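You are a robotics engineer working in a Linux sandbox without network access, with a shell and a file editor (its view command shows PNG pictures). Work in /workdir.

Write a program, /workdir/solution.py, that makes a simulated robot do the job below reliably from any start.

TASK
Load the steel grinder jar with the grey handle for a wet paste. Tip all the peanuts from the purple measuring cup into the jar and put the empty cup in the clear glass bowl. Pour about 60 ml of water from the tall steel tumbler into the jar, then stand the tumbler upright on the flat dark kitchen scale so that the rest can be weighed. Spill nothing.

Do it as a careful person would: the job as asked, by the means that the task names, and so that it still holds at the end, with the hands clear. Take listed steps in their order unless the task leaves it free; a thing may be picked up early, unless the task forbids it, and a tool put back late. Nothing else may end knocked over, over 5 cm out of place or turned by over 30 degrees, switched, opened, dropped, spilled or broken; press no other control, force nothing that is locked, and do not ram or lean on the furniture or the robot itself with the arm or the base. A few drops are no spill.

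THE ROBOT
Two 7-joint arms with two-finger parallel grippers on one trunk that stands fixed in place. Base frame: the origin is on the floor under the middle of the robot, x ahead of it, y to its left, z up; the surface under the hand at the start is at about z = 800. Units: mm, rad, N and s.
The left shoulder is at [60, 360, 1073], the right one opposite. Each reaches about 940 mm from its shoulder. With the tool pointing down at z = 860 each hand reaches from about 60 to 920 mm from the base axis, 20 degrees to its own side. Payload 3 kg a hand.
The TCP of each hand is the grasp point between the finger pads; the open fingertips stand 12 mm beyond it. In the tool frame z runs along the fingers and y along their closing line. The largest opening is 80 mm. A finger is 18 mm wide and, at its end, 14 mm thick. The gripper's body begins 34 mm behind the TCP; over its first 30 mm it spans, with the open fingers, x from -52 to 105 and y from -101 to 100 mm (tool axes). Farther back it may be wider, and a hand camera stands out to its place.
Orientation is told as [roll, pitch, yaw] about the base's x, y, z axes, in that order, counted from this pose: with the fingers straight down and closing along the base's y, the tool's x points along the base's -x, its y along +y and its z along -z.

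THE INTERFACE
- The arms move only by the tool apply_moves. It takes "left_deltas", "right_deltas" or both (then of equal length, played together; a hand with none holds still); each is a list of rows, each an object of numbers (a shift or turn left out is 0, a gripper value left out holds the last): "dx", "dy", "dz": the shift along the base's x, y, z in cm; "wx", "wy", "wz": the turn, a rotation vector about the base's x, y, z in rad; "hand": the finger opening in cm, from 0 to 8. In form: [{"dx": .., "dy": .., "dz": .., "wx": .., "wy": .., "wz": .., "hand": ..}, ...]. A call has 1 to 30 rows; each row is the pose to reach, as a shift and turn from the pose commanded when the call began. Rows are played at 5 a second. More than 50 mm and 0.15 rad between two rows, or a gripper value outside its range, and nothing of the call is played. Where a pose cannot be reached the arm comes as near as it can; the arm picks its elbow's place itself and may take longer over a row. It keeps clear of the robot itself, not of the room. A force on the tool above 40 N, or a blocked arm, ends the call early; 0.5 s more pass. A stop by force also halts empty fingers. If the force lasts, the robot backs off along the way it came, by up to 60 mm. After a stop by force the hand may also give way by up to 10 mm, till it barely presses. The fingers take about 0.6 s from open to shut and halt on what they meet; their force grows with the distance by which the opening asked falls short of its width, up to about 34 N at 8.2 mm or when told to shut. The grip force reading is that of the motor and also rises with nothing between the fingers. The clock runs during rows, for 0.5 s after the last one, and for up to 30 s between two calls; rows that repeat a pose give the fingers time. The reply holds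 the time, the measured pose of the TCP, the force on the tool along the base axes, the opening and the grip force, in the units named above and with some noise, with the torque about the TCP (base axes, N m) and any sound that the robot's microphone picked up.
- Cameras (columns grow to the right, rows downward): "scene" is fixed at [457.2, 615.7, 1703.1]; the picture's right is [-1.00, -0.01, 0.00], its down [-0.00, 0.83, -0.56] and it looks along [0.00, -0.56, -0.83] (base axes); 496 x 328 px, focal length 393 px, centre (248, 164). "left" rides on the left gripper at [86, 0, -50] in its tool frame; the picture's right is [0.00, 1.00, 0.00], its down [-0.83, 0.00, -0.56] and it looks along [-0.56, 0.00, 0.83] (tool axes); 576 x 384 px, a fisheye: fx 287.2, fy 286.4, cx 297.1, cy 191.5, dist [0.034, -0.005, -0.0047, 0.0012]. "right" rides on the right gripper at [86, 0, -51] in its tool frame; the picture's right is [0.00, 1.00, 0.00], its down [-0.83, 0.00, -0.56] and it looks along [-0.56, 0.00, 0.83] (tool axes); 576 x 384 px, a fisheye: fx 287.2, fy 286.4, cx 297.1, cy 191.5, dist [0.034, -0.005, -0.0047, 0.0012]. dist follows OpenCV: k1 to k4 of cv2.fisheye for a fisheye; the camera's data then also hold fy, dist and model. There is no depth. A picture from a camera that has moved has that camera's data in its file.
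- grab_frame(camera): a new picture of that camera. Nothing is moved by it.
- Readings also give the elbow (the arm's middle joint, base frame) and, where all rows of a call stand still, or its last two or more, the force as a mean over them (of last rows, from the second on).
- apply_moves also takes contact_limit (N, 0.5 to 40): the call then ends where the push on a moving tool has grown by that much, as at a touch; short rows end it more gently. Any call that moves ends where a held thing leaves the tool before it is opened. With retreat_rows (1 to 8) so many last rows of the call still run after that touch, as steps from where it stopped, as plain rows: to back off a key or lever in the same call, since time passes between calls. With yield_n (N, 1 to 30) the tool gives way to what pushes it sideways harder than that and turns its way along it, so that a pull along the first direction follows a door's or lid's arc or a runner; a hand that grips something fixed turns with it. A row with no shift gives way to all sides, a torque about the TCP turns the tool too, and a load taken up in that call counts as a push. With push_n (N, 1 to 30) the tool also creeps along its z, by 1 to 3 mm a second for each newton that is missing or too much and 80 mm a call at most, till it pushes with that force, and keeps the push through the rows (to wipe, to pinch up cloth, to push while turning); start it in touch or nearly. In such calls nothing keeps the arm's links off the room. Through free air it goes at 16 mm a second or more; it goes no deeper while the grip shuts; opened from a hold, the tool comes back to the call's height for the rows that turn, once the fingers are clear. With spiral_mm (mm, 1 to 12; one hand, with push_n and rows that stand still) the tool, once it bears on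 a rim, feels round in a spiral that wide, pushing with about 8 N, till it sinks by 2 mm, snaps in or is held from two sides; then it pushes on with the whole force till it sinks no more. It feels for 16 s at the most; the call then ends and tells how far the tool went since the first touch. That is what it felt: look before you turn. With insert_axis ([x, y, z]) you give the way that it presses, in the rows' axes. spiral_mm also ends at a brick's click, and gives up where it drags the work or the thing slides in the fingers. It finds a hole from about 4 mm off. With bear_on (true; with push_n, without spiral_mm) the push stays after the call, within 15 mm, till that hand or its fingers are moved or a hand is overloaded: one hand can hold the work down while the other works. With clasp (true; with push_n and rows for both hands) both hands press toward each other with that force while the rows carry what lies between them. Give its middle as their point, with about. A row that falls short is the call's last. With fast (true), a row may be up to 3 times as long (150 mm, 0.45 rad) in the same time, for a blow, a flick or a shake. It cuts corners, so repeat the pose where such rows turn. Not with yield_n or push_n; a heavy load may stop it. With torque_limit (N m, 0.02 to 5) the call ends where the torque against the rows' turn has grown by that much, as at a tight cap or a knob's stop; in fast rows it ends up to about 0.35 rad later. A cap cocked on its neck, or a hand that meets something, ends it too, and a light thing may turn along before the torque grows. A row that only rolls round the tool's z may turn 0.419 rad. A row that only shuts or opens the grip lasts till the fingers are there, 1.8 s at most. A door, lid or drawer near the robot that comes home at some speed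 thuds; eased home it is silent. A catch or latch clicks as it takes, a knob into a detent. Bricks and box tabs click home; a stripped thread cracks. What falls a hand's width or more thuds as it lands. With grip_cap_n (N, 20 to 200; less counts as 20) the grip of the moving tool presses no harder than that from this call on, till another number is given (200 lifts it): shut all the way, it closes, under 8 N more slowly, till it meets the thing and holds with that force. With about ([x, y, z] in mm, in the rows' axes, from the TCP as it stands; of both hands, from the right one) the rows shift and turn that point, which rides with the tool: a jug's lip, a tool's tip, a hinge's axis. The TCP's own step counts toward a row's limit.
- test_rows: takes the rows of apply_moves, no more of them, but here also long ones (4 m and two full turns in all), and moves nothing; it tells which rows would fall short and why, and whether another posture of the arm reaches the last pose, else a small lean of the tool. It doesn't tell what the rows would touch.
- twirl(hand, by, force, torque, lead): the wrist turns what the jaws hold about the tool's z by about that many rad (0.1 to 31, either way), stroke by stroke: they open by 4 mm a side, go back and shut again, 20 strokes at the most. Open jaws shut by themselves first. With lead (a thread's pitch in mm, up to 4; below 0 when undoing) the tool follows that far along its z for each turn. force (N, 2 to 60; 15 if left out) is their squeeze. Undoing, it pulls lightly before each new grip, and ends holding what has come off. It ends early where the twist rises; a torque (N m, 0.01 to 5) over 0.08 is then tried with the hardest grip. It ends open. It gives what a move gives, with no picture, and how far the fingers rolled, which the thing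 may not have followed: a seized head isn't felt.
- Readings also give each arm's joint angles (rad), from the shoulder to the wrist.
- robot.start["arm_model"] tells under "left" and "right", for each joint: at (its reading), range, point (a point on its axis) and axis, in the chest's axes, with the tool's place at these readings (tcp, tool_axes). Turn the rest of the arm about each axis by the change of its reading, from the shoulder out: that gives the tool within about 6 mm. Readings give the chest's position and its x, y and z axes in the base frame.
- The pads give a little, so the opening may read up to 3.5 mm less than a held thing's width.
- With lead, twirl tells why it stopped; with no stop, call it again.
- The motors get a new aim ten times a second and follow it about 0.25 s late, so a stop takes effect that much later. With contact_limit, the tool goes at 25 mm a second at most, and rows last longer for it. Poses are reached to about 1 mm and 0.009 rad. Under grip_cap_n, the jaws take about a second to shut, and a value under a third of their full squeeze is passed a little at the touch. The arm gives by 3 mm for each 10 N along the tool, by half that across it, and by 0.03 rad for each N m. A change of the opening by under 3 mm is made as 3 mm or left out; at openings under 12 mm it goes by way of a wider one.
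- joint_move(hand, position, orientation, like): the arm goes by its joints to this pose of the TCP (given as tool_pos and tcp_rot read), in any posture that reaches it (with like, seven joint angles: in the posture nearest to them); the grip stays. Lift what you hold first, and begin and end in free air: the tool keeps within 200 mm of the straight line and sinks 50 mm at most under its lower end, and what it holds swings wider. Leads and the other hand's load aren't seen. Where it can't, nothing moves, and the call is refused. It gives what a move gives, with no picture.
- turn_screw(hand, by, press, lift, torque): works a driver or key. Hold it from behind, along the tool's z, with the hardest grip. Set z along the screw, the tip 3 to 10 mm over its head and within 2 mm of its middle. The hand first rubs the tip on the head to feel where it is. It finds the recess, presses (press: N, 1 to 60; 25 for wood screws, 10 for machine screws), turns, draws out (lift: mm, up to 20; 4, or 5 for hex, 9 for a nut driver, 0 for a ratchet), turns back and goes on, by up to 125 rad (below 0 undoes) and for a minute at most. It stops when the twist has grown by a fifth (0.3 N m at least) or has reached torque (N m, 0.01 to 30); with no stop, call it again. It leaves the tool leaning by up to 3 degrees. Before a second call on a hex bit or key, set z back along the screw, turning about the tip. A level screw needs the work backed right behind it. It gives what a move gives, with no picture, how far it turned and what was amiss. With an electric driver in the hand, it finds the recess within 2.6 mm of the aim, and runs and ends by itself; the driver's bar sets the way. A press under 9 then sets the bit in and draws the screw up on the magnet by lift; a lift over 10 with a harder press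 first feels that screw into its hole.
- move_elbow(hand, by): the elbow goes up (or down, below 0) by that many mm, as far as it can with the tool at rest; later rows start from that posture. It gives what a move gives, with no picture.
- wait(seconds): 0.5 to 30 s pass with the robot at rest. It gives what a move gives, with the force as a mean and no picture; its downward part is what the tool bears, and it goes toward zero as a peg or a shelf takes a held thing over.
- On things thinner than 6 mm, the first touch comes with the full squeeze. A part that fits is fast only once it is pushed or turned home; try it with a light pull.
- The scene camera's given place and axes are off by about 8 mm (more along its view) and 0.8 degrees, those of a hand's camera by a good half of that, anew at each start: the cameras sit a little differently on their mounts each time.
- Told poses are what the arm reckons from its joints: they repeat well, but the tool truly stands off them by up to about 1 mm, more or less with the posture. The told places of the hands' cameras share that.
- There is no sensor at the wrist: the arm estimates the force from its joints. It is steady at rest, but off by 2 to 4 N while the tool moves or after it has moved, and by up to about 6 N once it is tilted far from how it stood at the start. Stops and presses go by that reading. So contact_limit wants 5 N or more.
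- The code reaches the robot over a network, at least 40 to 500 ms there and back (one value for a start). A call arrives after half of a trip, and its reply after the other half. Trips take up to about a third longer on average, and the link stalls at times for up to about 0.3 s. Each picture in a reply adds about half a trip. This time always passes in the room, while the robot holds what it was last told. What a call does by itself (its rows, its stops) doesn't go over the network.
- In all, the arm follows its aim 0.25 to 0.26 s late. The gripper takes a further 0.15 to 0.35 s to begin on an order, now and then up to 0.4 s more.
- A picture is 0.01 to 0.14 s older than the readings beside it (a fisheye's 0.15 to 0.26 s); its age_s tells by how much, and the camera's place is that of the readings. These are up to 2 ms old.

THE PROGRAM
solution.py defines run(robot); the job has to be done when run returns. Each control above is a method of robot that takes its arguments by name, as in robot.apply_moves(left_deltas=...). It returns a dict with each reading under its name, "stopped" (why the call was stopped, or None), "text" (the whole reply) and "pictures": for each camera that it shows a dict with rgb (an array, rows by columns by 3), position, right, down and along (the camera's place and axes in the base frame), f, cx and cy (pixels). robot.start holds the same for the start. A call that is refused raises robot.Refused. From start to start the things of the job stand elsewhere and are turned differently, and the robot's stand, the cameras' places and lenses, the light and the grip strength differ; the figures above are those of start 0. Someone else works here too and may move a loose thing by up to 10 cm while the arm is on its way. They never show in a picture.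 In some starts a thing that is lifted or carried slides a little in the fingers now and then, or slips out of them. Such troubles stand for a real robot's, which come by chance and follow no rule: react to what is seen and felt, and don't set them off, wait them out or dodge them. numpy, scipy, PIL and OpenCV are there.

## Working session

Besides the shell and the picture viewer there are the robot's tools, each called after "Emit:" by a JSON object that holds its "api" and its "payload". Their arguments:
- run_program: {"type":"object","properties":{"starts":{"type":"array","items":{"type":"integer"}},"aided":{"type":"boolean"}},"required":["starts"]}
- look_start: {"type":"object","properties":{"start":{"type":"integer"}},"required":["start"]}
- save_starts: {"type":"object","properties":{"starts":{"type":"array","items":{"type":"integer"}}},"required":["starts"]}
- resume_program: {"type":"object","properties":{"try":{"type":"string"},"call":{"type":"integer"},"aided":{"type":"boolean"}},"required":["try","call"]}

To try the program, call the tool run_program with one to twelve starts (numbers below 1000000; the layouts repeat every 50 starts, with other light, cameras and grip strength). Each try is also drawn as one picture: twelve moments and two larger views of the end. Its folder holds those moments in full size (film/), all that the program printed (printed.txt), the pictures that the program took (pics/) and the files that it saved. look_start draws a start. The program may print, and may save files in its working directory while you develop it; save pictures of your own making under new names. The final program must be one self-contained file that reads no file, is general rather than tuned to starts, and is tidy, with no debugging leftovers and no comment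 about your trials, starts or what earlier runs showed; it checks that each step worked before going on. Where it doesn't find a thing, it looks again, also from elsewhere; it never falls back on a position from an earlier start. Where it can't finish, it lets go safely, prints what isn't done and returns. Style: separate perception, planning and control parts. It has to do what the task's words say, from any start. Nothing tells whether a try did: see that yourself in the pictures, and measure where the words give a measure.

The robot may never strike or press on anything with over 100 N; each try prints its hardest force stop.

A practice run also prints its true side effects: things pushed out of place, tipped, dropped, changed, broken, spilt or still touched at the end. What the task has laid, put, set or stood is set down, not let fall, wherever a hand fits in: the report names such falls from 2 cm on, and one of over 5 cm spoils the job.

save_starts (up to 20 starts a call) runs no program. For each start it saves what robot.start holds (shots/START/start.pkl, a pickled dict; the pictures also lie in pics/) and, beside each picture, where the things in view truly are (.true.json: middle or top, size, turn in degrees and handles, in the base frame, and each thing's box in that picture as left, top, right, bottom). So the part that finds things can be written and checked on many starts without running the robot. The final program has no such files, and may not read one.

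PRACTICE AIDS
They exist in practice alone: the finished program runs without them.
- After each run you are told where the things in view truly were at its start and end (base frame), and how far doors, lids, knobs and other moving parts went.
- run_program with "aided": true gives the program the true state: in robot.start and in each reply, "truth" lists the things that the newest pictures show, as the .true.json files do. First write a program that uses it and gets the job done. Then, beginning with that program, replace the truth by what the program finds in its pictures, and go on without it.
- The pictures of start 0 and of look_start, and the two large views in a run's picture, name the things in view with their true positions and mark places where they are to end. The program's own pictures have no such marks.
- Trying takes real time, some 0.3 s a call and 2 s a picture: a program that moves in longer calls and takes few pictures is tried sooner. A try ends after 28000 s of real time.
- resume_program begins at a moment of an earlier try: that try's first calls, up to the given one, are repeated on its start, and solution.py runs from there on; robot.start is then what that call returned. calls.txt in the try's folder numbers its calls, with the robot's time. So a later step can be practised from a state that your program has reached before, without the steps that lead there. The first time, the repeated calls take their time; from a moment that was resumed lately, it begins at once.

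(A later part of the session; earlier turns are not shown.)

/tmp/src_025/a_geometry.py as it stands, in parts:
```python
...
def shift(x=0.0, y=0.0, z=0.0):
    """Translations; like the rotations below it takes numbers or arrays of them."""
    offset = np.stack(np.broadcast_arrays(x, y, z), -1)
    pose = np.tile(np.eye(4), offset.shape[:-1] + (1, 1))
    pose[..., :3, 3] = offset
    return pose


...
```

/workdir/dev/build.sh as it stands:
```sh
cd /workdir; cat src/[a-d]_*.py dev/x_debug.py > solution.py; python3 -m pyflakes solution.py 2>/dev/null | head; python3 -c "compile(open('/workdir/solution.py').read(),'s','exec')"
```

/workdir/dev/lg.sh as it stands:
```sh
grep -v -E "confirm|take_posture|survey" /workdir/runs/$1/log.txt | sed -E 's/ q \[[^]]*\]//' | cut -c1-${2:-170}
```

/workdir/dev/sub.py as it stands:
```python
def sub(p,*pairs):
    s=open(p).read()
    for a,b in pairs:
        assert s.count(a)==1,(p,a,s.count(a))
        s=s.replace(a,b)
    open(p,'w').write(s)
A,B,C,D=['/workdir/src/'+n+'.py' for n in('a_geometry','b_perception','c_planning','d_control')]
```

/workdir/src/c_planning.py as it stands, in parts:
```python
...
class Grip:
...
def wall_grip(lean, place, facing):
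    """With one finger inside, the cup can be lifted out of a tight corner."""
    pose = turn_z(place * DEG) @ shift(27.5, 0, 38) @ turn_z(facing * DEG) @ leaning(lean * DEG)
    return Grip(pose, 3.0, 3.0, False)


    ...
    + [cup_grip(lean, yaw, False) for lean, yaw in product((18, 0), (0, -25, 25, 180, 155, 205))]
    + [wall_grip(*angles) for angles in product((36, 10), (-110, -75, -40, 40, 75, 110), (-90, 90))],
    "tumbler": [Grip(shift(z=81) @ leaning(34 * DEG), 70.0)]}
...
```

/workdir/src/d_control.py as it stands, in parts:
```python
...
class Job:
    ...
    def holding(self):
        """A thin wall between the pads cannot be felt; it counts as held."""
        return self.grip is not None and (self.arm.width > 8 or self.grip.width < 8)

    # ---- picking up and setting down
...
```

Emit:
{"api": "run_program", "payload": {"starts": [6,62,105,53], "aided": true}}

```text
start 6: the program ran to its end; ended at 318 s after 129 calls; force stops 0; side effects: none; picture: runs/026_start6/film.png
truly, at the start (base frame, mm): measuring cup middle [367.0, -79.0, 817.0], turned 110.0 degrees; grinder jar middle [781.0, 13.0, 856.0], turned -24.0 degrees; glass mixing bowl middle [425.0, -305.0, 844.0], turned -151.0 degrees; water tumbler middle [597.0, 43.0, 848.0], turned 111.0 degrees; kitchen scale pan top [478.0, 300.0, 818.0], turned -90.0 degrees; lid latch middle [715.0, 44.0, 904.0], slid to 0.0 (shut 0.0, open 9.0); kitchen scale middle [460.0, 300.0, 809.0], turned -90.0 degrees; kitchen scale tare button middle [374.0, 245.0, 819.0], slid to -0.0 (shut 0.0, open 2.0); tablespoon middle [721.0, -195.0, 809.0], turned -101.0 degrees; coconut slice middle [729.0, -139.0, 811.0], turned -102.0 degrees; coconut slice middle [724.0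, -128.0, 806.0], turned -101.0 degrees; coconut slice middle [740.0, -139.0, 808.0], turned -101.0 degrees
truly, at the end (base frame, mm): measuring cup middle [422.0, -290.0, 824.0], turned 125.0 degrees; grinder jar middle [781.0, 13.0, 856.0], turned -24.0 degrees; glass mixing bowl middle [425.0, -305.0, 844.0], turned -151.0 degrees; water tumbler middle [597.0, 43.0, 848.0], turned 111.0 degrees; kitchen scale pan top [478.0, 300.0, 818.0], turned -90.0 degrees
truly, parts that move: lid latch slides from 0 (shut) to 9 (open) mm: 0 at the start, 0 to 0 on the way, 0 at the end; kitchen scale tare button slides from 0 (shut) to 2 (open) mm: -0 at the start, -0 to -0 on the way, -0 at the end; jar spindle turns from 0 (shut) to 360 (open) degrees: -0 at the start, -0 to -0 on the way, -0 at the end; pulse button slides from 0 (shut) to 4 (open) mm: -0 at the start, -0 to -0 on the way, -0 at the end; speed dial turns from 0 (shut) to 135 (open) degrees: 0 at the start, 0 to 0 on the way, 0 at the end; drive coupler turns from 0 (shut) to 360 (open) degrees: -0 at the start, -0 to -0 on the way, -0 at the end
wall grip (36, 110, -90)
Trying anew: the right arm was stopped.
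wall grip (10, -110, -90)
Trying anew: the cup has been moved.
Stopping: cup only.
Not done: pouring the water into the jar; standing the tumbler on the scale.

start 62: the program ran to its end; ended at 517 s after 179 calls; force stops 0; side effects: none; picture: runs/026_start62/film.png
truly, at the start (base frame, mm): measuring cup middle [627.0, -83.0, 817.0], turned 73.0 degrees; grinder jar middle [820.0, 155.0, 856.0], turned 15.0 degrees; glass mixing bowl middle [491.0, -401.0, 844.0], turned 95.0 degrees; water tumbler middle [525.0, 56.0, 848.0], turned 119.0 degrees; kitchen scale pan top [528.0, 300.0, 818.0], turned -90.0 degrees; lid latch middle [749.0, 136.0, 904.0], slid to 0.0 (shut 0.0, open 9.0); kitchen scale tare button middle [424.0, 245.0, 819.0], slid to -0.0 (shut 0.0, open 2.0); kitchen scale middle [510.0, 300.0, 809.0], turned -90.0 degrees
truly, at the end (base frame, mm): measuring cup middle [489.0, -386.0, 824.0], turned 125.0 degrees; grinder jar middle [820.0, 155.0, 856.0], turned 15.0 degrees; glass mixing bowl middle [491.0, -401.0, 844.0], turned 95.0 degrees; water tumbler middle [525.0, 56.0, 848.0], turned 119.0 degrees; kitchen scale pan top [528.0, 300.0, 818.0], turned -90.0 degrees
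truly, parts that move: lid latch slides from 0 (shut) to 9 (open) mm: 0 at the start, 0 to 0 on the way, 0 at the end; kitchen scale tare button slides from 0 (shut) to 2 (open) mm: -0 at the start, -0 to -0 on the way, -0 at the end; jar spindle turns from 0 (shut) to 360 (open) degrees: -0 at the start, -0 to -0 on the way, 0 at the end; pulse button slides from 0 (shut) to 4 (open) mm: -0 at the start, -0 to -0 on the way, -0 at the end; speed dial turns from 0 (shut) to 135 (open) degrees: 0 at the start, 0 to 0 on the way, 0 at the end
wall grip (36, 110, 90)
wall grip (36, 110, 90)
Trying anew: there are still peanuts in the cup.
Stopping: cup only.
Not done: pouring the water into the jar; standing the tumbler on the scale.

start 105: the program ran to its end; ended at 411 s after 142 calls; force stops 0; side effects: none; picture: runs/026_start105/film.png
truly, at the start (base frame, mm): measuring cup middle [513.0, -121.0, 817.0], turned -93.0 degrees; grinder jar middle [819.0, 192.0, 856.0], turned 22.0 degrees; glass mixing bowl middle [406.0, -327.0, 844.0], turned -97.0 degrees; water tumbler middle [438.0, 93.0, 848.0], turned -125.0 degrees; kitchen scale pan top [478.0, 350.0, 818.0], turned -90.0 degrees; lid latch middle [751.0, 165.0, 904.0], slid to 0.0 (shut 0.0, open 9.0); kitchen scale middle [460.0, 350.0, 809.0], turned -90.0 degrees
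truly, at the end (base frame, mm): measuring cup middle [403.0, -312.0, 824.0], turned 128.0 degrees; grinder jar middle [819.0, 192.0, 856.0], turned 22.0 degrees; glass mixing bowl middle [406.0, -327.0, 844.0], turned -97.0 degrees; water tumbler middle [438.0, 93.0, 848.0], turned -125.0 degrees; kitchen scale pan top [478.0, 350.0, 818.0], turned -90.0 degrees
truly, parts that move: lid latch slides from 0 (shut) to 9 (open) mm: 0 at the start, 0 to 0 on the way, 0 at the end; jar spindle turns from 0 (shut) to 360 (open) degrees: -0 at the start, -0 to -0 on the way, -0 at the end; kitchen scale tare button slides from 0 (shut) to 2 (open) mm: -0 at the start, -0 to -0 on the way, -0 at the end; pulse button slides from 0 (shut) to 4 (open) mm: -0 at the start, -0 to -0 on the way, -0 at the end; speed dial turns from 0 (shut) to 135 (open) degrees: 0 at the start, 0 to 0 on the way, 0 at the end
wall grip (10, 40, -90)
wall grip (10, -40, -90)
Stopping: cup only.
Not done: pouring the water into the jar; standing the tumbler on the scale.

start 53: the program ran to its end; ended at 463 s after 183 calls; force stops 0; side effects: none; picture: runs/026_start53/film.png
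truly, at the start (base frame, mm): measuring cup middle [576.0, -60.0, 817.0], turned -21.0 degrees; grinder jar middle [789.0, 153.0, 856.0], turned -143.0 degrees; glass mixing bowl middle [430.0, -423.0, 844.0], turned 57.0 degrees; water tumbler middle [427.0, 92.0, 848.0], turned -24.0 degrees; kitchen scale pan top [478.0, 300.0, 818.0], turned -90.0 degrees; tablespoon middle [721.0, -195.0, 809.0], turned -101.0 degrees; coconut slice middle [729.0, -139.0, 811.0], turned -102.0 degrees; coconut slice middle [724.0, -128.0, 806.0], turned -101.0 degrees; coconut slice middle [740.0, -139.0, 808.0], turned -101.0 degrees; kitchen scale tare button middle [374.0, 245.0, 819.0], slid to -0.0 (shut 0.0, open 2.0); kitchen scale middle [460.0, 300.0, 809.0], turned -90.0 degrees
truly, at the end (base frame, mm): measuring cup middle [437.0, -403.0, 828.0], turned 31.0 degrees; grinder jar middle [789.0, 153.0, 856.0], turned -143.0 degrees; glass mixing bowl middle [430.0, -423.0, 844.0], turned 57.0 degrees; water tumbler middle [427.0, 92.0, 848.0], turned -24.0 degrees; kitchen scale pan top [478.0, 300.0, 818.0], turned -90.0 degrees
truly, parts that move: kitchen scale tare button slides from 0 (shut) to 2 (open) mm: -0 at the start, -0 to -0 on the way, -0 at the end; jar spindle turns from 0 (shut) to 360 (open) degrees: -0 at the start, -0 to -0 on the way, -0 at the end; lid latch slides from 0 (shut) to 9 (open) mm: 0 at the start, 0 to 0 on the way, 0 at the end; pulse button slides from 0 (shut) to 4 (open) mm: -0 at the start, -0 to -0 on the way, -0 at the end; speed dial turns from 0 (shut) to 135 (open) degrees: 0 at the start, 0 to 0 on the way, 0 at the end
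wall grip (36, 40, -90)
wall grip (36, -110, -90)
Stopping: cup only.
Not done: pouring the water into the jar; standing the tumbler on the scale.
```

```bash
cd /workdir; sh dev/lg.sh 026_start6 230 | sed -n 8,22p; for s in 62 105 53; do echo; sh dev/lg.sh 026_start$s 130 | grep -E "aim_anew|set_opening<pick|'set_down'|route|feel<set" | head -11; done; cd dev; python3 sp.py 026
```

```text
  80.2 PIC 6 ['take_stock', 'pick_up', 'pick_up'] ([367.0, -79.0, 817.0], 110.0, 0)
  82.3   pick_up<pick_up r [401.1, -95.5, 895.8] w 80.1 F [0.1, 0.8, 2.3] 
  83.6 PIC 7 ['aim_anew', 'pick_up', 'pick_up'] ([367.0, -79.0, 817.0], 110.0, 0)
  85.1   pick_up<pick_up r [401.3, -95.5, 879.7] w 25.9 F [0.4, 2.3, 1.1] 
  87.9   feel<pick_up<pick_up r [401.2, -95.8, 838.0] w 25.9 F [-0.8, 1.5, 1.4] 
  89.3   set_opening<pick_up<pick_up r [401.2, -95.7, 838.4] w 4.2 F [0.4, 1.3, 2.9] 
  90.9   pick_up<pick_up r [400.7, -95.8, 898.6] w 0.0 F [-1.1, 1.1, 0.2] stopped in row 6 (right hand): the held thing left the tool; the commanded pose is now the measured one
  94.6   recover r [400.4, -95.3, 977.7] w 0.0 F [0.1, 0.4, -1.2] 
  94.6 route ['right'] Route 3.6 <398.7 -95.4 800.0 yaw -25.4 tilt 0.0> [ 0.78 -0.24 -0.02  2.69 -1.11  0.52 -1.34] () 
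 127.2   travel<put_back r [401.2, -68.6, 978.1] w 0.0 F [1.2, 0.2, -0.1] 
 128.5 PIC 8 ['take_stock', 'put_back'] ([373.0, -63.0, 817.0], 131.0, 0)
 130.5   set_down<put_back r [401.8, -68.2, 882.8] w 0.0 F [0.1, -0.7, 2.6] 
 131.8 PIC 9 ['set_down', 'put_back'] ([373.0, -63.0, 817.0], 131.0, 0)
 133.7   set_down<put_back r [401.2, -68.0, 849.9] w 0.0 F [0.7, 0.3, 1.0] 
 135.2   feel<set_down<put_back r [401.0, -67.6, 848.2] w 0.0 F [-0.2, 0.4, 1.1] stopped in row 5 (right hand): the force on the tool changed by as much as was asked; the commanded pose now lies on the row's line, as far along as 

  94.9 PIC 7 ['aim_anew', 'pick_up', 'pick_up'] ([627.0, -83.0, 817.0], 73.0, 0)
 101.9   set_opening<pick_up<pick_up r [643.7, -115.9, 838.6] w 4.5 F [2.1, -2.1, 1.8] 
 105.1 route ['right'] Route 7.0 <616.1 -116.4 800.0 yaw -3.0 tilt 0.0> [ 0.25  0.74  0.28  1.21 -0.06  1.83  0.22] () 
 146.0 PIC 9 ['set_down', 'put_back'] ([577.0, -110.0, 861.0], 171.0, 4)
 151.3   feel<set_down<put_back r [607.9, -90.1, 839.3] w 4.2 F [1.8, 0.2, 1.5] stopped in row 10 (right hand): the force on the t
 176.9 PIC 11 ['aim_anew', 'pick_up', 'pick_up'] ([577.0, -111.0, 817.0], 171.0, 0)
 184.0   set_opening<pick_up<pick_up l [607.0, -87.4, 838.4] w 4.5 F [-1.4, 0.9, 3.4] 
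 187.2 route ['left'] Route 8.0 <616.1 -116.4 800.0 yaw 12.0 tilt 0.0> [0.49 0.79 0.09 1.16 0.5  1.5  1.01] () 
 228.1 PIC 13 ['set_down', 'put_back'] ([575.0, -121.0, 862.0], -176.0, 2)
 233.6   feel<set_down<put_back l [601.7, -94.5, 838.5] w 4.5 F [-1.7, 1.6, 1.8] stopped in row 10 (left hand): the force on the t
 284.5 PIC 15 ['aim_anew', 'pick_up', 'pick_up'] ([575.0, -121.0, 817.0], -176.0, 0)

  93.6 PIC 7 ['aim_anew', 'pick_up', 'pick_up'] ([513.0, -121.0, 817.0], -93.0, 0)
 100.7   set_opening<pick_up<pick_up l [498.1, -65.2, 840.2] w 4.2 F [0.0, 2.2, 2.7] 
 104.1 route ['left'] Route 3.5 <523.0 -86.7 800.0 yaw 73.7 tilt 0.0> [ 0.78  0.28  0.01  1.97 -0.22  0.84 -1.8 ] () 
 142.1 PIC 9 ['set_down', 'put_back'] ([513.0, -116.0, 852.0], -108.0, 11)
 146.8   feel<set_down<put_back l [512.8, -62.5, 845.9] w 3.5 F [-0.9, -0.2, -2.5] stopped in row 7 (left hand): the force on the 
 148.4   feel<set_down<put_back l [512.8, -62.4, 845.4] w 3.5 F [-1.0, 1.0, -1.5] stopped in row 4 (left hand): the force on the t
 150.2   feel<set_down<put_back l [512.7, -62.2, 844.8] w 3.8 F [-1.6, 1.1, -1.7] stopped in row 5 (left hand): the force on the t
 175.0 PIC 11 ['aim_anew', 'pick_up', 'pick_up'] ([513.0, -113.0, 817.0], -108.0, 0)
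 182.1   set_opening<pick_up<pick_up r [545.8, -65.5, 839.3] w 4.2 F [0.3, -1.2, 2.8] 
 185.4 route ['right'] Route 3.5 <538.1 -95.9 800.0 yaw 43.7 tilt 0.0> [ 0.43  0.21  0.1   2.03 -0.21  0.99 -0.98] () 
 223.6 PIC 13 ['set_down', 'put_back'] ([518.0, -123.0, 856.0], -132.0, 8)

 124.4 PIC 13 ['aim_anew', 'pick_up', 'pick_up'] ([576.0, -60.0, 817.0], -21.0, 0)
 130.7   set_opening<pick_up<pick_up l [515.5, -56.9, 838.3] w 4.1 F [-0.6, -0.4, 4.1] 
 133.8 route ['left'] Route 7.8 <560.0 -28.6 800.0 yaw 113.3 tilt 0.0> [ 0.79  0.4   0.05  1.78 -0.63  1.28 -0.91] () 
 171.5 PIC 15 ['set_down', 'put_back'] ([576.0, -55.0, 857.0], -61.0, 5)
 176.3   feel<set_down<put_back l [535.1, -17.0, 839.4] w 4.0 F [-0.3, -1.1, 0.1] stopped in row 10 (left hand): the force on the 
 194.6 PIC 17 ['aim_anew', 'pick_up', 'pick_up'] ([577.0, -57.0, 817.0], -61.0, 0)
 200.7   set_opening<pick_up<pick_up l [584.8, -21.5, 837.4] w 4.5 F [0.2, 0.0, -0.2] 
 203.8 route ['left'] Route 7.7 <568.5 -26.2 800.0 yaw 98.3 tilt 0.0> [0.52 0.38 0.   1.87 0.83 0.86 1.34] () 
 240.7 PIC 19 ['set_down', 'put_back'] ([581.0, -62.0, 862.0], -71.0, 1)
 245.5   feel<set_down<put_back l [595.5, -32.1, 837.7] w 4.5 F [-0.4, 0.9, -0.2] stopped in row 10 (left hand): the force on the 
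 293.5 PIC 21 ['aim_anew', 'pick_up', 'pick_up'] ([580.0, -62.0, 817.0], -71.0, 0)
026_start105 ['105. 0. 100. 1.43'] [] [(2, 328, -278), (2, 531, -116), (2, 740, -416)]
026_start53 ['105. 0. 100. 6.07'] [] [(1, 658, 46), (0, 660, 44), (2, 659, 48)]
026_start6 ['105. 0. 100. 4.64'] [] [(2, 985, 8), (2, 384, -255), (0, 996, 407)]
026_start62 ['105. 0. 100. 2.86', '120. 0. 100. 3.93'] [] [(2, 574, -104), (2, 995, -108), (0, 851, 129)]
```

View /tmp/m1.png

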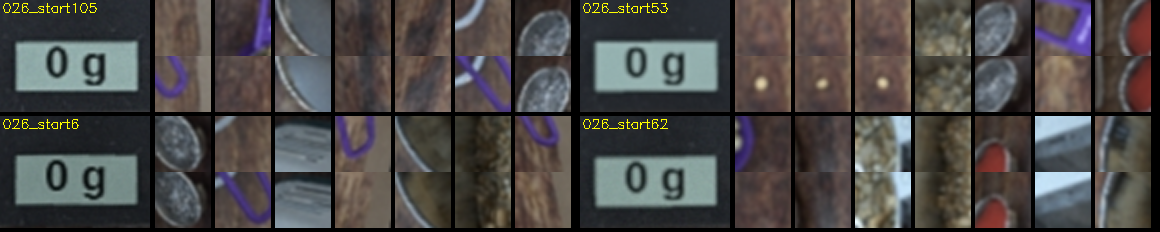

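```bash
cd /workdir/dev; cat > e12.py <<'EOF'
from sub import *
sub(C,('shift(27.5, 0, 38)','shift(27.5, 0, 36.5)'),('Grip(pose, 3.0, 3.0, False)','Grip(pose, 4.0, 3.0, False)'),('(-110, -75, -40, 40, 75, 110)','(-100, -70, -40, 40, 70, 100)'))
sub(D,('''        """A thin wall between the pads cannot be felt; it counts as held."""
        return self.grip is not None and (self.arm.width > 8 or self.grip.width < 8)
''','''        return self.grip is not None and self.arm.width > 2
'''))
EOF
python3 e12.py; cd ..; sh dev/build.sh
```

```text
(no output)
```

Emit:
{"api": "run_program", "payload": {"starts": [157,200,201,202,203,204,205,206,207,208,209,210], "aided": true}}

```text
start 157: the program ran to its end; ended at 323 s after 139 calls; force stops 0; side effects: none; picture: runs/027_start157/film.png
truly, at the start (base frame, mm): measuring cup middle [395.0, -13.0, 817.0], turned 114.0 degrees; grinder jar middle [671.0, -26.0, 856.0], turned -70.0 degrees; glass mixing bowl middle [340.0, -234.0, 844.0], turned 176.0 degrees; water tumbler middle [597.0, 164.0, 848.0], turned -166.0 degrees; kitchen scale pan top [428.0, 250.0, 818.0], turned -90.0 degrees; tablespoon middle [671.0, -245.0, 809.0], turned -101.0 degrees; coconut slice middle [679.0, -189.0, 811.0], turned -102.0 degrees; coconut slice middle [674.0, -178.0, 806.0], turned -101.0 degrees; coconut slice middle [690.0, -189.0, 808.0], turned -101.0 degrees; pulse button middle [790.0, 381.0, 874.0], slid to -0.0 (shut 0.0, open 4.0); drive coupler middle [890.0, 420.0, 954.0], turned to -0.0 degrees (shut 0.0, open 360.0); grinder jar lid middle [645.0, 285.0, 823.0], turned -90.0 degrees; speed dial middle [785.0, 435.0, 868.0], turned to 0.0 degrees (shut 0.0, open 135.0); steel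 bowl middle [615.0, 450.0, 828.0], turned -90.0 degrees; lid latch middle [646.0, 43.0, 904.0], slid to 0.0 (shut 0.0, open 9.0); dough ball middle [605.0, -510.0, 816.0]
truly, at the end (base frame, mm): measuring cup middle [355.0, -230.0, 824.0], turned 41.0 degrees; grinder jar middle [671.0, -26.0, 856.0], turned -70.0 degrees; glass mixing bowl middle [340.0, -234.0, 844.0], turned 176.0 degrees; water tumbler middle [419.0, 254.0, 866.0], turned -136.0 degrees; kitchen scale pan top [428.0, 250.0, 818.0], turned -90.0 degrees
truly, parts that move: pulse button slides from 0 (shut) to 4 (open) mm: -0 at the start, -0 to -0 on the way, -0 at the end; drive coupler turns from 0 (shut) to 360 (open) degrees: -0 at the start, -0 to -0 on the way, -0 at the end; speed dial turns from 0 (shut) to 135 (open) degrees: 0 at the start, 0 to 0 on the way, 0 at the end; lid latch slides from 0 (shut) to 9 (open) mm: 0 at the start, 0 to 0 on the way, 0 at the end; jar spindle turns from 0 (shut) to 360 (open) degrees: -0 at the start, -0 to -0 on the way, -0 at the end; kitchen scale tare button slides from 0 (shut) to 2 (open) mm: -0 at the start, -0 to -0 on the way, -0 at the end
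Trying anew: the cup has slid.
Poured 60 ml of water.
The job is done.

start 200: the program ran to its end; ended at 307 s after 144 calls; force stops 0; side effects: none; picture: runs/027_start200/film.png
truly, at the start (base frame, mm): measuring cup middle [368.0, -65.0, 817.0], turned -12.0 degrees; grinder jar middle [699.0, 158.0, 856.0], turned 90.0 degrees; glass mixing bowl middle [373.0, -328.0, 844.0], turned 163.0 degrees; water tumbler middle [550.0, -82.0, 848.0], turned 16.0 degrees; kitchen scale pan top [428.0, 300.0, 818.0], turned -90.0 degrees; tablespoon middle [671.0, -195.0, 809.0], turned -101.0 degrees; coconut slice middle [679.0, -139.0, 811.0], turned -102.0 degrees; coconut slice middle [674.0, -128.0, 806.0], turned -101.0 degrees; coconut slice middle [690.0, -140.0, 808.0], turned -101.0 degrees; lid latch middle [699.0, 85.0, 904.0], slid to 0.0 (shut 0.0, open 9.0)
truly, at the end (base frame, mm): measuring cup middle [360.0, -331.0, 823.0], turned -155.0 degrees; grinder jar middle [699.0, 158.0, 856.0], turned 90.0 degrees; glass mixing bowl middle [373.0, -328.0, 844.0], turned 163.0 degrees; water tumbler middle [421.0, 300.0, 866.0], turned 73.0 degrees; kitchen scale pan top [428.0, 300.0, 818.0], turned -90.0 degrees
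truly, parts that move: lid latch slides from 0 (shut) to 9 (open) mm: 0 at the start, 0 to 0 on the way, 0 at the end; jar spindle turns from 0 (shut) to 360 (open) degrees: -0 at the start, -0.1 to -0 on the way, -0.1 at the end; kitchen scale tare button slides from 0 (shut) to 2 (open) mm: -0 at the start, -0 to -0 on the way, -0 at the end; pulse button slides from 0 (shut) to 4 (open) mm: -0 at the start, -0 to -0 on the way, -0 at the end; drive coupler turns from 0 (shut) to 360 (open) degrees: -0 at the start, -0 to -0 on the way, -0 at the end; speed dial turns from 0 (shut) to 135 (open) degrees: 0 at the start, 0 to 0 on the way, 0 at the end
Trying anew: the left arm was stopped.
The tumbler has slipped out of the fingers.
Poured 57 ml of water.
The job is done.

start 201: the program ran to its end; ended at 376 s after 149 calls; force stops 0; side effects: none; picture: runs/027_start201/film.png
truly, at the start (base frame, mm): measuring cup middle [384.0, 9.0, 817.0], turned -100.0 degrees; grinder jar middle [716.0, 128.0, 856.0], turned -48.0 degrees; glass mixing bowl middle [378.0, -222.0, 844.0], turned 4.0 degrees; water tumbler middle [545.0, 99.0, 848.0], turned 101.0 degrees; kitchen scale pan top [428.0, 350.0, 818.0], turned -90.0 degrees; lid latch middle [667.0, 182.0, 904.0], slid to 0.0 (shut 0.0, open 9.0); kitchen scale middle [410.0, 350.0, 809.0], turned -90.0 degrees; grinder jar lid middle [645.0, 385.0, 823.0], turned -90.0 degrees; kitchen scale tare button middle [324.0, 295.0, 819.0], slid to -0.0 (shut 0.0, open 2.0)
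truly, at the end (base frame, mm): measuring cup middle [389.0, -213.0, 823.0], turned 20.0 degrees; grinder jar middle [716.0, 128.0, 856.0], turned -48.0 degrees; glass mixing bowl middle [378.0, -222.0, 844.0], turned 4.0 degrees; water tumbler middle [433.0, 348.0, 866.0], turned 132.0 degrees
truly, parts that move: lid latch slides from 0 (shut) to 9 (open) mm: 0 at the start, 0 to 0 on the way, 0 at the end; kitchen scale tare button slides from 0 (shut) to 2 (open) mm: -0 at the start, -0 to -0 on the way, -0 at the end; jar spindle turns from 0 (shut) to 360 (open) degrees: -0 at the start, -0 to -0 on the way, -0 at the end; pulse button slides from 0 (shut) to 4 (open) mm: -0 at the start, -0 to -0 on the way, -0 at the end; speed dial turns from 0 (shut) to 135 (open) degrees: 0 at the start, 0 to 0 on the way, 0 at the end
Trying anew: it found no way there; nothing moved.
Trying anew: there are still peanuts in the cup.
Poured 60 ml of water.
The job is done.

start 202: the program ran to its end; ended at 424 s after 171 calls; force stops 0; side effects: none; picture: runs/027_start202/film.png
truly, at the start (base frame, mm): measuring cup middle [452.0, -201.0, 817.0], turned -1.0 degrees; grinder jar middle [701.0, 63.0, 856.0], turned -138.0 degrees; glass mixing bowl middle [341.0, -430.0, 844.0], turned 87.0 degrees; water tumbler middle [293.0, 85.0, 848.0], turned -82.0 degrees; kitchen scale pan top [428.0, 250.0, 818.0], turned -90.0 degrees; coconut slice middle [679.0, -189.0, 811.0], turned -102.0 degrees; tablespoon middle [671.0, -245.0, 809.0], turned -101.0 degrees; coconut slice middle [674.0, -178.0, 806.0], turned -101.0 degrees; coconut slice middle [690.0, -190.0, 808.0], turned -101.0 degrees
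truly, at the end (base frame, mm): measuring cup middle [357.0, -439.0, 825.0], turned 8.0 degrees; grinder jar middle [701.0, 63.0, 856.0], turned -138.0 degrees; glass mixing bowl middle [341.0, -430.0, 844.0], turned 87.0 degrees; water tumbler middle [424.0, 251.0, 866.0], turned -59.0 degrees
truly, parts that move: jar spindle turns from 0 (shut) to 360 (open) degrees: -0 at the start, -0 to -0 on the way, -0 at the end; lid latch slides from 0 (shut) to 9 (open) mm: 0 at the start, 0 to 0 on the way, 0 at the end; kitchen scale tare button slides from 0 (shut) to 2 (open) mm: -0 at the start, -0 to -0 on the way, -0 at the end; pulse button slides from 0 (shut) to 4 (open) mm: -0 at the start, -0 to -0 on the way, -0 at the end; drive coupler turns from 0 (shut) to 360 (open) degrees: -0 at the start, -0 to -0 on the way, -0 at the end; speed dial turns from 0 (shut) to 135 (open) degrees: 0 at the start, 0 to 0 on the way, 0 at the end
Trying anew: the cup has slid.
Trying anew: there are still peanuts in the cup.
Trying anew: the left arm was stopped.
The tumbler has slipped out of the fingers.
Poured 61 ml of water.
The job is done.

start 203: the program ran to its end; ended at 373 s after 156 calls; force stops 0; side effects: none; picture: runs/027_start203/film.png
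truly, at the start (base frame, mm): measuring cup middle [576.0, -60.0, 817.0], turned -21.0 degrees; grinder jar middle [789.0, 153.0, 856.0], turned -143.0 degrees; glass mixing bowl middle [430.0, -423.0, 844.0], turned 57.0 degrees; water tumbler middle [427.0, 92.0, 848.0], turned -24.0 degrees; kitchen scale pan top [478.0, 300.0, 818.0], turned -90.0 degrees; lid latch middle [848.0, 196.0, 904.0], slid to 0.0 (shut 0.0, open 9.0); grinder jar lid middle [695.0, 335.0, 823.0], turned -90.0 degrees; kitchen scale middle [460.0, 300.0, 809.0], turned -90.0 degrees; jar spindle middle [771.0, 139.0, 831.0], turned to -0.0 degrees (shut 0.0, open 360.0)
truly, at the end (base frame, mm): measuring cup middle [440.0, -407.0, 825.0], turned 24.0 degrees; grinder jar middle [789.0, 153.0, 856.0], turned -143.0 degrees; glass mixing bowl middle [430.0, -423.0, 844.0], turned 57.0 degrees; water tumbler middle [479.0, 299.0, 866.0], turned 51.0 degrees; kitchen scale pan top [478.0, 300.0, 818.0], turned -90.0 degrees
truly, parts that move: lid latch slides from 0 (shut) to 9 (open) mm: 0 at the start, 0 to 0 on the way, 0 at the end; jar spindle turns from 0 (shut) to 360 (open) degrees: -0 at the start, -0 to -0 on the way, -0 at the end; kitchen scale tare button slides from 0 (shut) to 2 (open) mm: -0 at the start, -0 to -0 on the way, -0 at the end; pulse button slides from 0 (shut) to 4 (open) mm: -0 at the start, -0 to -0 on the way, -0 at the end; speed dial turns from 0 (shut) to 135 (open) degrees: 0 at the start, 0 to 0 on the way, 0 at the end; drive coupler turns from 0 (shut) to 360 (open) degrees: -0 at the start, -0 to -0 on the way, -0 at the end
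Trying anew: it found no way there; nothing moved.
Poured 59 ml of water.
The job is done.

start 204: the program ran to its end; ended at 364 s after 151 calls; force stops 0; side effects: none; picture: runs/027_start204/film.png
truly, at the start (base frame, mm): measuring cup middle [408.0, -16.0, 817.0], turned -59.0 degrees; grinder jar middle [710.0, 126.0, 856.0], turned 137.0 degrees; glass mixing bowl middle [399.0, -455.0, 844.0], turned 118.0 degrees; water tumbler middle [580.0, -97.0, 848.0], turned -95.0 degrees; kitchen scale pan top [428.0, 300.0, 818.0], turned -90.0 degrees; kitchen scale middle [410.0, 300.0, 809.0], turned -90.0 degrees; kitchen scale tare button middle [324.0, 245.0, 819.0], slid to -0.0 (shut 0.0, open 2.0)
truly, at the end (base frame, mm): measuring cup middle [410.0, -464.0, 824.0], turned -24.0 degrees; grinder jar middle [710.0, 126.0, 856.0], turned 137.0 degrees; glass mixing bowl middle [399.0, -455.0, 844.0], turned 118.0 degrees; water tumbler middle [421.0, 298.0, 866.0], turned -21.0 degrees; kitchen scale pan top [428.0, 300.0, 818.0], turned -90.0 degrees
truly, parts that move: kitchen scale tare button slides from 0 (shut) to 2 (open) mm: -0 at the start, -0 to -0 on the way, -0 at the end; lid latch slides from 0 (shut) to 9 (open) mm: 0 at the start, 0 to 0 on the way, 0 at the end; jar spindle turns from 0 (shut) to 360 (open) degrees: -0 at the start, -0 to -0 on the way, 0 at the end; pulse button slides from 0 (shut) to 4 (open) mm: -0 at the start, -0 to -0 on the way, -0 at the end; drive coupler turns from 0 (shut) to 360 (open) degrees: -0 at the start, -0 to -0 on the way, -0 at the end; speed dial turns from 0 (shut) to 135 (open) degrees: 0 at the start, 0 to 0 on the way, 0 at the end
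Poured 58 ml of water.
The job is done.

start 205: the program ran to its end; ended at 322 s after 146 calls; force stops 0; side effects: none; picture: runs/027_start205/film.png
truly, at the start (base frame, mm): measuring cup middle [513.0, -121.0, 817.0], turned -93.0 degrees; grinder jar middle [819.0, 192.0, 856.0], turned 22.0 degrees; glass mixing bowl middle [406.0, -327.0, 844.0], turned -97.0 degrees; water tumbler middle [438.0, 93.0, 848.0], turned -125.0 degrees; kitchen scale pan top [478.0, 350.0, 818.0], turned -90.0 degrees; tablespoon middle [721.0, -145.0, 809.0], turned -101.0 degrees; coconut slice middle [729.0, -89.0, 811.0], turned -102.0 degrees; coconut slice middle [724.0, -78.0, 806.0], turned -101.0 degrees; coconut slice middle [740.0, -90.0, 808.0], turned -101.0 degrees; kitchen scale tare button middle [374.0, 295.0, 819.0], slid to -0.0 (shut 0.0, open 2.0); kitchen scale middle [460.0, 350.0, 809.0], turned -90.0 degrees; lid latch middle [751.0, 165.0, 904.0], slid to 0.0 (shut 0.0, open 9.0)
truly, at the end (base frame, mm): measuring cup middle [405.0, -307.0, 826.0], turned 131.0 degrees; grinder jar middle [819.0, 192.0, 856.0], turned 22.0 degrees; glass mixing bowl middle [406.0, -327.0, 844.0], turned -97.0 degrees; water tumbler middle [478.0, 351.0, 866.0], turned -134.0 degrees
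truly, parts that move: kitchen scale tare button slides from 0 (shut) to 2 (open) mm: -0 at the start, -0 to -0 on the way, -0 at the end; lid latch slides from 0 (shut) to 9 (open) mm: 0 at the start, 0 to 0 on the way, 0 at the end; jar spindle turns from 0 (shut) to 360 (open) degrees: -0 at the start, -0.1 to -0 on the way, -0.1 at the end; pulse button slides from 0 (shut) to 4 (open) mm: -0 at the start, -0 to -0 on the way, -0 at the end; speed dial turns from 0 (shut) to 135 (open) degrees: 0 at the start, 0 to 0 on the way, 0 at the end
Trying anew: the left arm was stopped.
The tumbler has slipped out of the fingers.
Poured 57 ml of water.
The job is done.

start 206: the program ran to its end; ended at 341 s after 133 calls; force stops 0; side effects: none; picture: runs/027_start206/film.png
truly, at the start (base frame, mm): measuring cup middle [367.0, -79.0, 817.0], turned 110.0 degrees; grinder jar middle [781.0, 13.0, 856.0], turned -24.0 degrees; glass mixing bowl middle [425.0, -305.0, 844.0], turned -151.0 degrees; water tumbler middle [597.0, 43.0, 848.0], turned 111.0 degrees; kitchen scale pan top [478.0, 300.0, 818.0], turned -90.0 degrees; lid latch middle [715.0, 44.0, 904.0], slid to 0.0 (shut 0.0, open 9.0)
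truly, at the end (base frame, mm): measuring cup middle [438.0, -297.0, 824.0], turned 56.0 degrees; grinder jar middle [781.0, 13.0, 856.0], turned -24.0 degrees; glass mixing bowl middle [425.0, -305.0, 844.0], turned -151.0 degrees; water tumbler middle [474.0, 303.0, 866.0], turned 144.0 degrees
truly, parts that move: lid latch slides from 0 (shut) to 9 (open) mm: 0 at the start, 0 to 0 on the way, 0 at the end; jar spindle turns from 0 (shut) to 360 (open) degrees: -0 at the start, -0 to -0 on the way, -0 at the end; kitchen scale tare button slides from 0 (shut) to 2 (open) mm: -0 at the start, -0 to -0 on the way, -0 at the end; pulse button slides from 0 (shut) to 4 (open) mm: -0 at the start, -0 to -0 on the way, -0 at the end; speed dial turns from 0 (shut) to 135 (open) degrees: 0 at the start, 0 to 0 on the way, 0 at the end; drive coupler turns from 0 (shut) to 360 (open) degrees: -0 at the start, -0 to -0 on the way, -0 at the end
Trying anew: it found no way there; nothing moved.
Poured 64 ml of water.
The job is done.

start 207: the program ran to its end; ended at 299 s after 129 calls; force stops 0; side effects: none; picture: runs/027_start207/film.png
truly, at the start (base frame, mm): measuring cup middle [395.0, -13.0, 817.0], turned 114.0 degrees; grinder jar middle [671.0, -26.0, 856.0], turned -70.0 degrees; glass mixing bowl middle [340.0, -234.0, 844.0], turned 176.0 degrees; water tumbler middle [597.0, 164.0, 848.0], turned -166.0 degrees; kitchen scale pan top [428.0, 250.0, 818.0], turned -90.0 degrees; lid latch middle [646.0, 43.0, 904.0], slid to 0.0 (shut 0.0, open 9.0); grinder jar lid middle [645.0, 285.0, 823.0], turned -90.0 degrees; pulse button middle [790.0, 381.0, 874.0], slid to -0.0 (shut 0.0, open 4.0); drive coupler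 middle [890.0, 420.0, 954.0], turned to -0.0 degrees (shut 0.0, open 360.0); speed dial middle [785.0, 435.0, 868.0], turned to 0.0 degrees (shut 0.0, open 135.0)
truly, at the end (base frame, mm): measuring cup middle [353.0, -229.0, 823.0], turned 41.0 degrees; grinder jar middle [671.0, -26.0, 856.0], turned -70.0 degrees; glass mixing bowl middle [340.0, -234.0, 844.0], turned 176.0 degrees; water tumbler middle [419.0, 253.0, 866.0], turned -136.0 degrees; kitchen scale pan top [428.0, 250.0, 818.0], turned -90.0 degrees
truly, parts that move: lid latch slides from 0 (shut) to 9 (open) mm: 0 at the start, 0 to 0 on the way, 0 at the end; pulse button slides from 0 (shut) to 4 (open) mm: -0 at the start, -0 to -0 on the way, -0 at the end; drive coupler turns from 0 (shut) to 360 (open) degrees: -0 at the start, -0 to -0 on the way, -0 at the end; speed dial turns from 0 (shut) to 135 (open) degrees: 0 at the start, 0 to 0 on the way, 0 at the end; jar spindle turns from 0 (shut) to 360 (open) degrees: -0 at the start, -0 to -0 on the way, -0 at the end; kitchen scale tare button slides from 0 (shut) to 2 (open) mm: -0 at the start, -0 to -0 on the way, -0 at the end
Poured 60 ml of water.
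The job is done.

start 208: the program ran to its end; ended at 327 s after 148 calls; force stops 0; side effects: none; picture: runs/027_start208/film.png
truly, at the start (base frame, mm): measuring cup middle [457.0, -187.0, 817.0], turned 45.0 degrees; grinder jar middle [703.0, 32.0, 856.0], turned 102.0 degrees; glass mixing bowl middle [418.0, -422.0, 844.0], turned 148.0 degrees; water tumbler middle [464.0, -34.0, 848.0], turned -69.0 degrees; kitchen scale pan top [478.0, 250.0, 818.0], turned -90.0 degrees; lid latch middle [718.0, -40.0, 904.0], slid to 0.0 (shut 0.0, open 9.0); dough ball middle [655.0, -510.0, 816.0]
truly, at the end (base frame, mm): measuring cup middle [431.0, -430.0, 824.0], turned -5.0 degrees; grinder jar middle [703.0, 32.0, 856.0], turned 102.0 degrees; glass mixing bowl middle [418.0, -422.0, 844.0], turned 148.0 degrees; water tumbler middle [470.0, 247.0, 866.0], turned -63.0 degrees; kitchen scale pan top [478.0, 250.0, 818.0], turned -90.0 degrees
truly, parts that move: lid latch slides from 0 (shut) to 9 (open) mm: 0 at the start, 0 to 0 on the way, 0 at the end; jar spindle turns from 0 (shut) to 360 (open) degrees: -0 at the start, -0 to -0 on the way, 0 at the end; kitchen scale tare button slides from 0 (shut) to 2 (open) mm: -0 at the start, -0 to -0 on the way, -0 at the end; pulse button slides from 0 (shut) to 4 (open) mm: -0 at the start, -0 to -0 on the way, -0 at the end; speed dial turns from 0 (shut) to 135 (open) degrees: 0 at the start, 0 to 0 on the way, 0 at the end; drive coupler turns from 0 (shut) to 360 (open) degrees: -0 at the start, -0 to -0 on the way, -0 at the end
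Trying anew: the left arm was stopped.
The tumbler has slipped out of the fingers.
Poured 61 ml of water.
The job is done.

start 209: the program ran to its end; ended at 385 s after 165 calls; force stops 0; side effects: none; picture: runs/027_start209/film.png
truly, at the start (base frame, mm): measuring cup middle [470.0, -84.0, 817.0], turned -139.0 degrees; grinder jar middle [832.0, 102.0, 856.0], turned 179.0 degrees; glass mixing bowl middle [414.0, -380.0, 844.0], turned 159.0 degrees; water tumbler middle [611.0, -35.0, 848.0], turned -38.0 degrees; kitchen scale pan top [478.0, 300.0, 818.0], turned -90.0 degrees; grinder jar lid middle [695.0, 335.0, 823.0], turned -90.0 degrees; kitchen scale middle [460.0, 300.0, 809.0], turned -90.0 degrees; lid latch middle [905.0, 100.0, 904.0], slid to 0.0 (shut 0.0, open 9.0); jar spindle middle [809.0, 102.0, 831.0], turned to -0.0 degrees (shut 0.0, open 360.0)
truly, at the end (base frame, mm): measuring cup middle [406.0, -368.0, 823.0], turned 108.0 degrees; grinder jar middle [832.0, 102.0, 856.0], turned 179.0 degrees; glass mixing bowl middle [414.0, -380.0, 844.0], turned 159.0 degrees; water tumbler middle [479.0, 298.0, 866.0], turned 18.0 degrees; kitchen scale pan top [478.0, 300.0, 818.0], turned -90.0 degrees
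truly, parts that move: lid latch slides from 0 (shut) to 9 (open) mm: 0 at the start, 0 to 0 on the way, 0 at the end; jar spindle turns from 0 (shut) to 360 (open) degrees: -0 at the start, -0 to -0 on the way, -0 at the end; kitchen scale tare button slides from 0 (shut) to 2 (open) mm: -0 at the start, -0 to -0 on the way, -0 at the end; pulse button slides from 0 (shut) to 4 (open) mm: -0 at the start, -0 to -0 on the way, -0 at the end; speed dial turns from 0 (shut) to 135 (open) degrees: 0 at the start, 0 to 0 on the way, 0 at the end
Trying anew: the left arm was stopped.
The tumbler has slipped out of the fingers.
Trying anew: the left arm was stopped.
The tumbler has slipped out of the fingers.
Poured 62 ml of water.
The job is done.

start 210: the program ran to its end; ended at 442 s after 164 calls; force stops 0; side effects: none; picture: runs/027_start210/film.png
truly, at the start (base frame, mm): measuring cup middle [368.0, 62.0, 817.0], turned 73.0 degrees; grinder jar middle [627.0, 135.0, 856.0], turned 92.0 degrees; glass mixing bowl middle [391.0, -226.0, 844.0], turned 73.0 degrees; water tumbler middle [480.0, 40.0, 848.0], turned -136.0 degrees; kitchen scale pan top [378.0, 300.0, 818.0], turned -90.0 degrees; lid latch middle [629.0, 62.0, 904.0], slid to 0.0 (shut 0.0, open 9.0); pulse button middle [740.0, 431.0, 874.0], slid to -0.0 (shut 0.0, open 4.0); grinder jar lid middle [595.0, 335.0, 823.0], turned -90.0 degrees; drive coupler middle [840.0, 470.0, 954.0], turned to -0.0 degrees (shut 0.0, open 360.0); speed dial middle [735.0, 485.0, 868.0], turned to 0.0 degrees (shut 0.0, open 135.0); steel bowl middle [565.0, 500.0, 828.0], turned -90.0 degrees; coconut slice middle [629.0, -139.0, 811.0], turned -102.0 degrees; coconut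 slice middle [624.0, -128.0, 806.0], turned -101.0 degrees; coconut slice middle [640.0, -139.0, 808.0], turned -101.0 degrees; tablespoon middle [621.0, -195.0, 809.0], turned -101.0 degrees; jar spindle middle [626.0, 158.0, 831.0], turned to -0.0 degrees (shut 0.0, open 360.0)
truly, at the end (base frame, mm): measuring cup middle [382.0, -238.0, 823.0], turned -106.0 degrees; grinder jar middle [627.0, 135.0, 856.0], turned 92.0 degrees; glass mixing bowl middle [391.0, -226.0, 844.0], turned 73.0 degrees; water tumbler middle [382.0, 296.0, 866.0], turned -91.0 degrees; kitchen scale pan top [378.0, 300.0, 818.0], turned -90.0 degrees
truly, parts that move: lid latch slides from 0 (shut) to 9 (open) mm: 0 at the start, 0 to 0 on the way, 0 at the end; pulse button slides from 0 (shut) to 4 (open) mm: -0 at the start, -0 to -0 on the way, -0 at the end; drive coupler turns from 0 (shut) to 360 (open) degrees: -0 at the start, -0 to -0 on the way, -0 at the end; speed dial turns from 0 (shut) to 135 (open) degrees: 0 at the start, 0 to 0 on the way, 0 at the end; jar spindle turns from 0 (shut) to 360 (open) degrees: -0 at the start, -0 to -0 on the way, -0 at the end; kitchen scale tare button slides from 0 (shut) to 2 (open) mm: -0 at the start, -0 to -0 on the way, -0 at the end
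Trying anew: there are still peanuts in the cup.
Poured 59 ml of water.
The job is done.
```

```bash
cd /workdir; for s in 200 202 205 208 209; do echo == $s; sh dev/lg.sh 027_start$s 125 | grep -B3 -A7 "the held thing" | grep -v -E "seek<|recover l"; done; cd dev; python3 sp.py 027
```

```text
== 200
 194.4   pick_up l [550.7, -82.6, 923.6] w 80.1 F [-2.5, 1.8, 0.7] 
 197.2   feel<pick_up l [551.8, -82.4, 881.1] w 80.1 F [-2.1, 0.5, 1.7] 
 198.9   set_opening<pick_up l [551.6, -82.3, 881.1] w 71.3 F [-2.4, 0.5, 1.4] 
 200.5   pick_up l [551.0, -82.7, 941.9] w 14.7 F [-2.1, 2.1, -0.2] stopped in row 6 (left hand): the held thing left the too
 210.1 PIC 16 ['seek', 'recover'] ([552.0, -82.0, 848.0], 14.0, 0)
 212.4 locate ['tumbler'] <552.3 -81.7 800.0 yaw 0.0 tilt 0.0> ((tumbler, locate, 0.76)) 
 212.4 best_pick ['tumbler'] (Pick left 0.0 <552.3 -81.7 800.0 yaw 45.0 tilt 0.0> Grip L-0 lean34 [ 0.97  0.43 -0.11  1.66 -0
== 202
 297.7   pick_up l [293.8, 85.5, 923.0] w 79.9 F [1.1, -2.0, 0.4] 
 300.7   feel<pick_up l [293.8, 85.2, 881.6] w 79.9 F [0.5, -1.7, 0.5] 
 302.7   set_opening<pick_up l [293.6, 85.3, 881.6] w 70.2 F [0.7, -1.5, -0.5] 
 304.9   pick_up l [294.0, 85.2, 966.7] w 0.0 F [0.5, -2.6, -2.9] stopped in row 8 (left hand): the held thing left the tool;
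 313.9 PIC 20 ['seek', 'recover'] ([298.0, 85.0, 848.0], -71.0, 0)
 316.6 locate ['tumbler'] <298.8 85.2 800.0 yaw 0.0 tilt 0.0> ((tumbler, locate, 0.75)) 
 316.6 best_pick ['tumbler'] (Pick left 0.0 <298.8 85.2 800.0 yaw 90.0 tilt 0.0> Grip L-0 lean34 [ 1.03 -0.18 -0.02  2.39 -0.
== 205
 207.7   set_opening<pick_up l [438.0, 90.3, 881.1] w 69.9 F [0.9, -0.8, 1.0] 
 210.7   pick_up l [437.6, 90.8, 1020.9] w 69.1 F [1.2, -2.5, -1.5] 
 210.7 route ['left'] Route 1.6 [75. 20.  0.  0.] [ 0.32  0.81  0.08  1.07 -0.69  1.19 -1.57] () 
 216.1   travel l [532.4, 109.0, 1021.1] w 19.7 F [1.6, -0.3, 0.2] stopped in row 6 (left hand): the held thing left the tool
 224.0 PIC 16 ['seek', 'recover'] ([511.0, 105.0, 848.0], -131.0, 0)
 226.3 locate ['tumbler'] <509.5 103.1 800.0 yaw 0.0 tilt 0.0> ((tumbler, locate, 0.78)) 
 226.3 best_pick ['tumbler'] (Pick left 0.0 <509.5 103.1 800.0 yaw 120.0 tilt 0.0> Grip L-0 lean34 [ 0.64  0.29 -0.02  1.79 -
== 208
 214.1   pick_up l [466.5, -35.8, 922.8] w 80.0 F [2.9, 0.3, -0.1] 
 216.8   feel<pick_up l [466.0, -35.9, 880.5] w 80.0 F [0.8, 2.3, 0.2] 
 218.7   set_opening<pick_up l [466.2, -35.6, 880.5] w 70.4 F [1.1, 1.6, -0.2] 
 220.3   pick_up l [466.6, -35.5, 943.5] w 50.4 F [4.3, 1.5, 0.5] stopped in row 6 (left hand): the held thing left the tool;
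 229.2 PIC 16 ['seek', 'recover'] ([459.0, -37.0, 848.0], -64.0, 0)
 231.5 locate ['tumbler'] <460.7 -38.3 800.0 yaw 0.0 tilt 0.0> ((tumbler, locate, 0.78)) 
 231.5 best_pick ['tumbler'] (Pick left 0.0 <460.7 -38.3 800.0 yaw 105.0 tilt 0.0> Grip L-0 lean34 [ 0.89  0.44 -0.02  1.56 -
== 209
 222.0   pick_up l [610.6, -35.3, 922.8] w 79.5 F [1.8, -0.8, 2.9] 
 225.0   feel<pick_up l [610.6, -35.7, 880.0] w 79.5 F [0.0, 0.5, 1.5] 
 227.2   set_opening<pick_up l [610.6, -35.7, 880.2] w 70.3 F [-0.1, 0.7, 1.4] 
 229.1   pick_up l [610.1, -36.4, 955.9] w 0.0 F [-0.7, -1.1, 1.2] stopped in row 7 (left hand): the held thing left the tool
 238.9 PIC 16 ['seek', 'recover'] ([628.0, -21.0, 848.0], -27.0, 0)
 241.7 locate ['tumbler'] <626.5 -21.5 800.0 yaw -0.0 tilt 0.0> ((tumbler, locate, 0.87)) 
 241.7 best_pick ['tumbler'] (Pick left 0.0 <626.5 -21.5 800.0 yaw 75.0 tilt 0.0> Grip L-0 lean34 [ 0.79  0.65 -0.07  1.28 -0
--
 258.4   pick_up l [627.7, -20.8, 922.8] w 79.9 F [-0.4, -1.4, 2.6] 
 261.3   feel<pick_up l [628.1, -20.5, 881.9] w 79.9 F [0.2, -1.0, 1.6] 
 263.4   set_opening<pick_up l [628.0, -20.6, 881.8] w 69.3 F [0.1, -0.9, 1.5] 
 265.3   pick_up l [627.8, -21.0, 946.2] w 20.1 F [1.6, -0.6, 2.8] stopped in row 6 (left hand): the held thing left the tool
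 274.9 PIC 19 ['seek', 'recover'] ([629.0, -24.0, 848.0], -28.0, 0)
 277.7 locate ['tumbler'] <627.9 -24.5 800.0 yaw -0.0 tilt 0.0> ((tumbler, locate, 0.84)) 
 277.7 best_pick ['tumbler'] (Pick left 0.0 <627.9 -24.5 800.0 yaw 60.0 tilt 0.0> Grip L-0 lean34 [ 0.82  0.55 -0.1   1.46 -0
027_start157 ['240. 0. 100. 0.', '255. -20. 100. 3.93', '330. 0. 0. 0.'] ['156.77', '96.60'] [(2, 483, -150), (1, 484, -149), (1, 1018, 106)]
027_start200 ['105. 0. 0. 0.', '60. 0. 0. 0.'] ['159.78', '102.76'] [(1, 578, -81), (1, 537, -93), (2, 539, -42)]
027_start201 [' 255. 20. -100. 5.', ' 255. 20. -100. 5.', '60. 0. 0. 0.'] ['155.79', '96.18'] [(0, 872, 38), (1, 870, 42), (0, 532, 111)]
027_start202 [' 255. 0. -100. 5.', ' 255. 0. -100. 10.', ' 255. 0. -100. 10.', '60. 0. 0. 0.71'] ['153.90', '93.31'] [(1, 650, -20), (2, 650, -20), (2, 487, -200)]
027_start203 ['105. 0. 100. 6.07', '255. 0. 0. 0.'] ['156.90', '97.43'] [(0, 874, 95), (1, 768, 71), (1, 988, -7)]
027_start204 ['105. 0. 0. 0.', '60. 0. 0. 0.'] ['159.15', '101.19'] [(2, 588, -116), (0, 699, 47), (0, 664, 95)]
027_start205 ['105. 0. 100. 1.43', '75. 20. 0. 0.', '75. 20. 0. 0.'] ['151.96', '94.87'] [(0, 366, 402), (2, 498, -130), (0, 365, 274)]
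027_start206 [' 255. 0. -100. 0.71', '60. 40. 0. 0.'] ['149.91', '86.33'] [(0, 668, -17), (1, 669, -15), (2, 668, -15)]
027_start207 ['240. 0. 100. 0.', '330. 0. 0. 0.'] ['158.00', '97.65'] [(0, 630, 248), (2, 677, 7), (2, 374, -521)]
027_start208 ['240. 20. 100. 26.07', '60. 0. 0. 0.'] ['156.85', '96.35'] [(0, 441, -42), (1, 751, 134), (1, 488, -51)]
027_start209 ['120. 0. 100. 0.', '60. 20. 0. 0.'] ['149.63', '87.69'] [(2, 376, -333), (2, 585, -7), (1, 1000, 11)]
027_start210 ['120. 0. 0. 0.', '105. 0. 0. 5.', '60. 0. 0. 0.'] ['156.49', '97.42'] [(1, 754, 94), (0, 754, 92), (2, 355, -282)]
```

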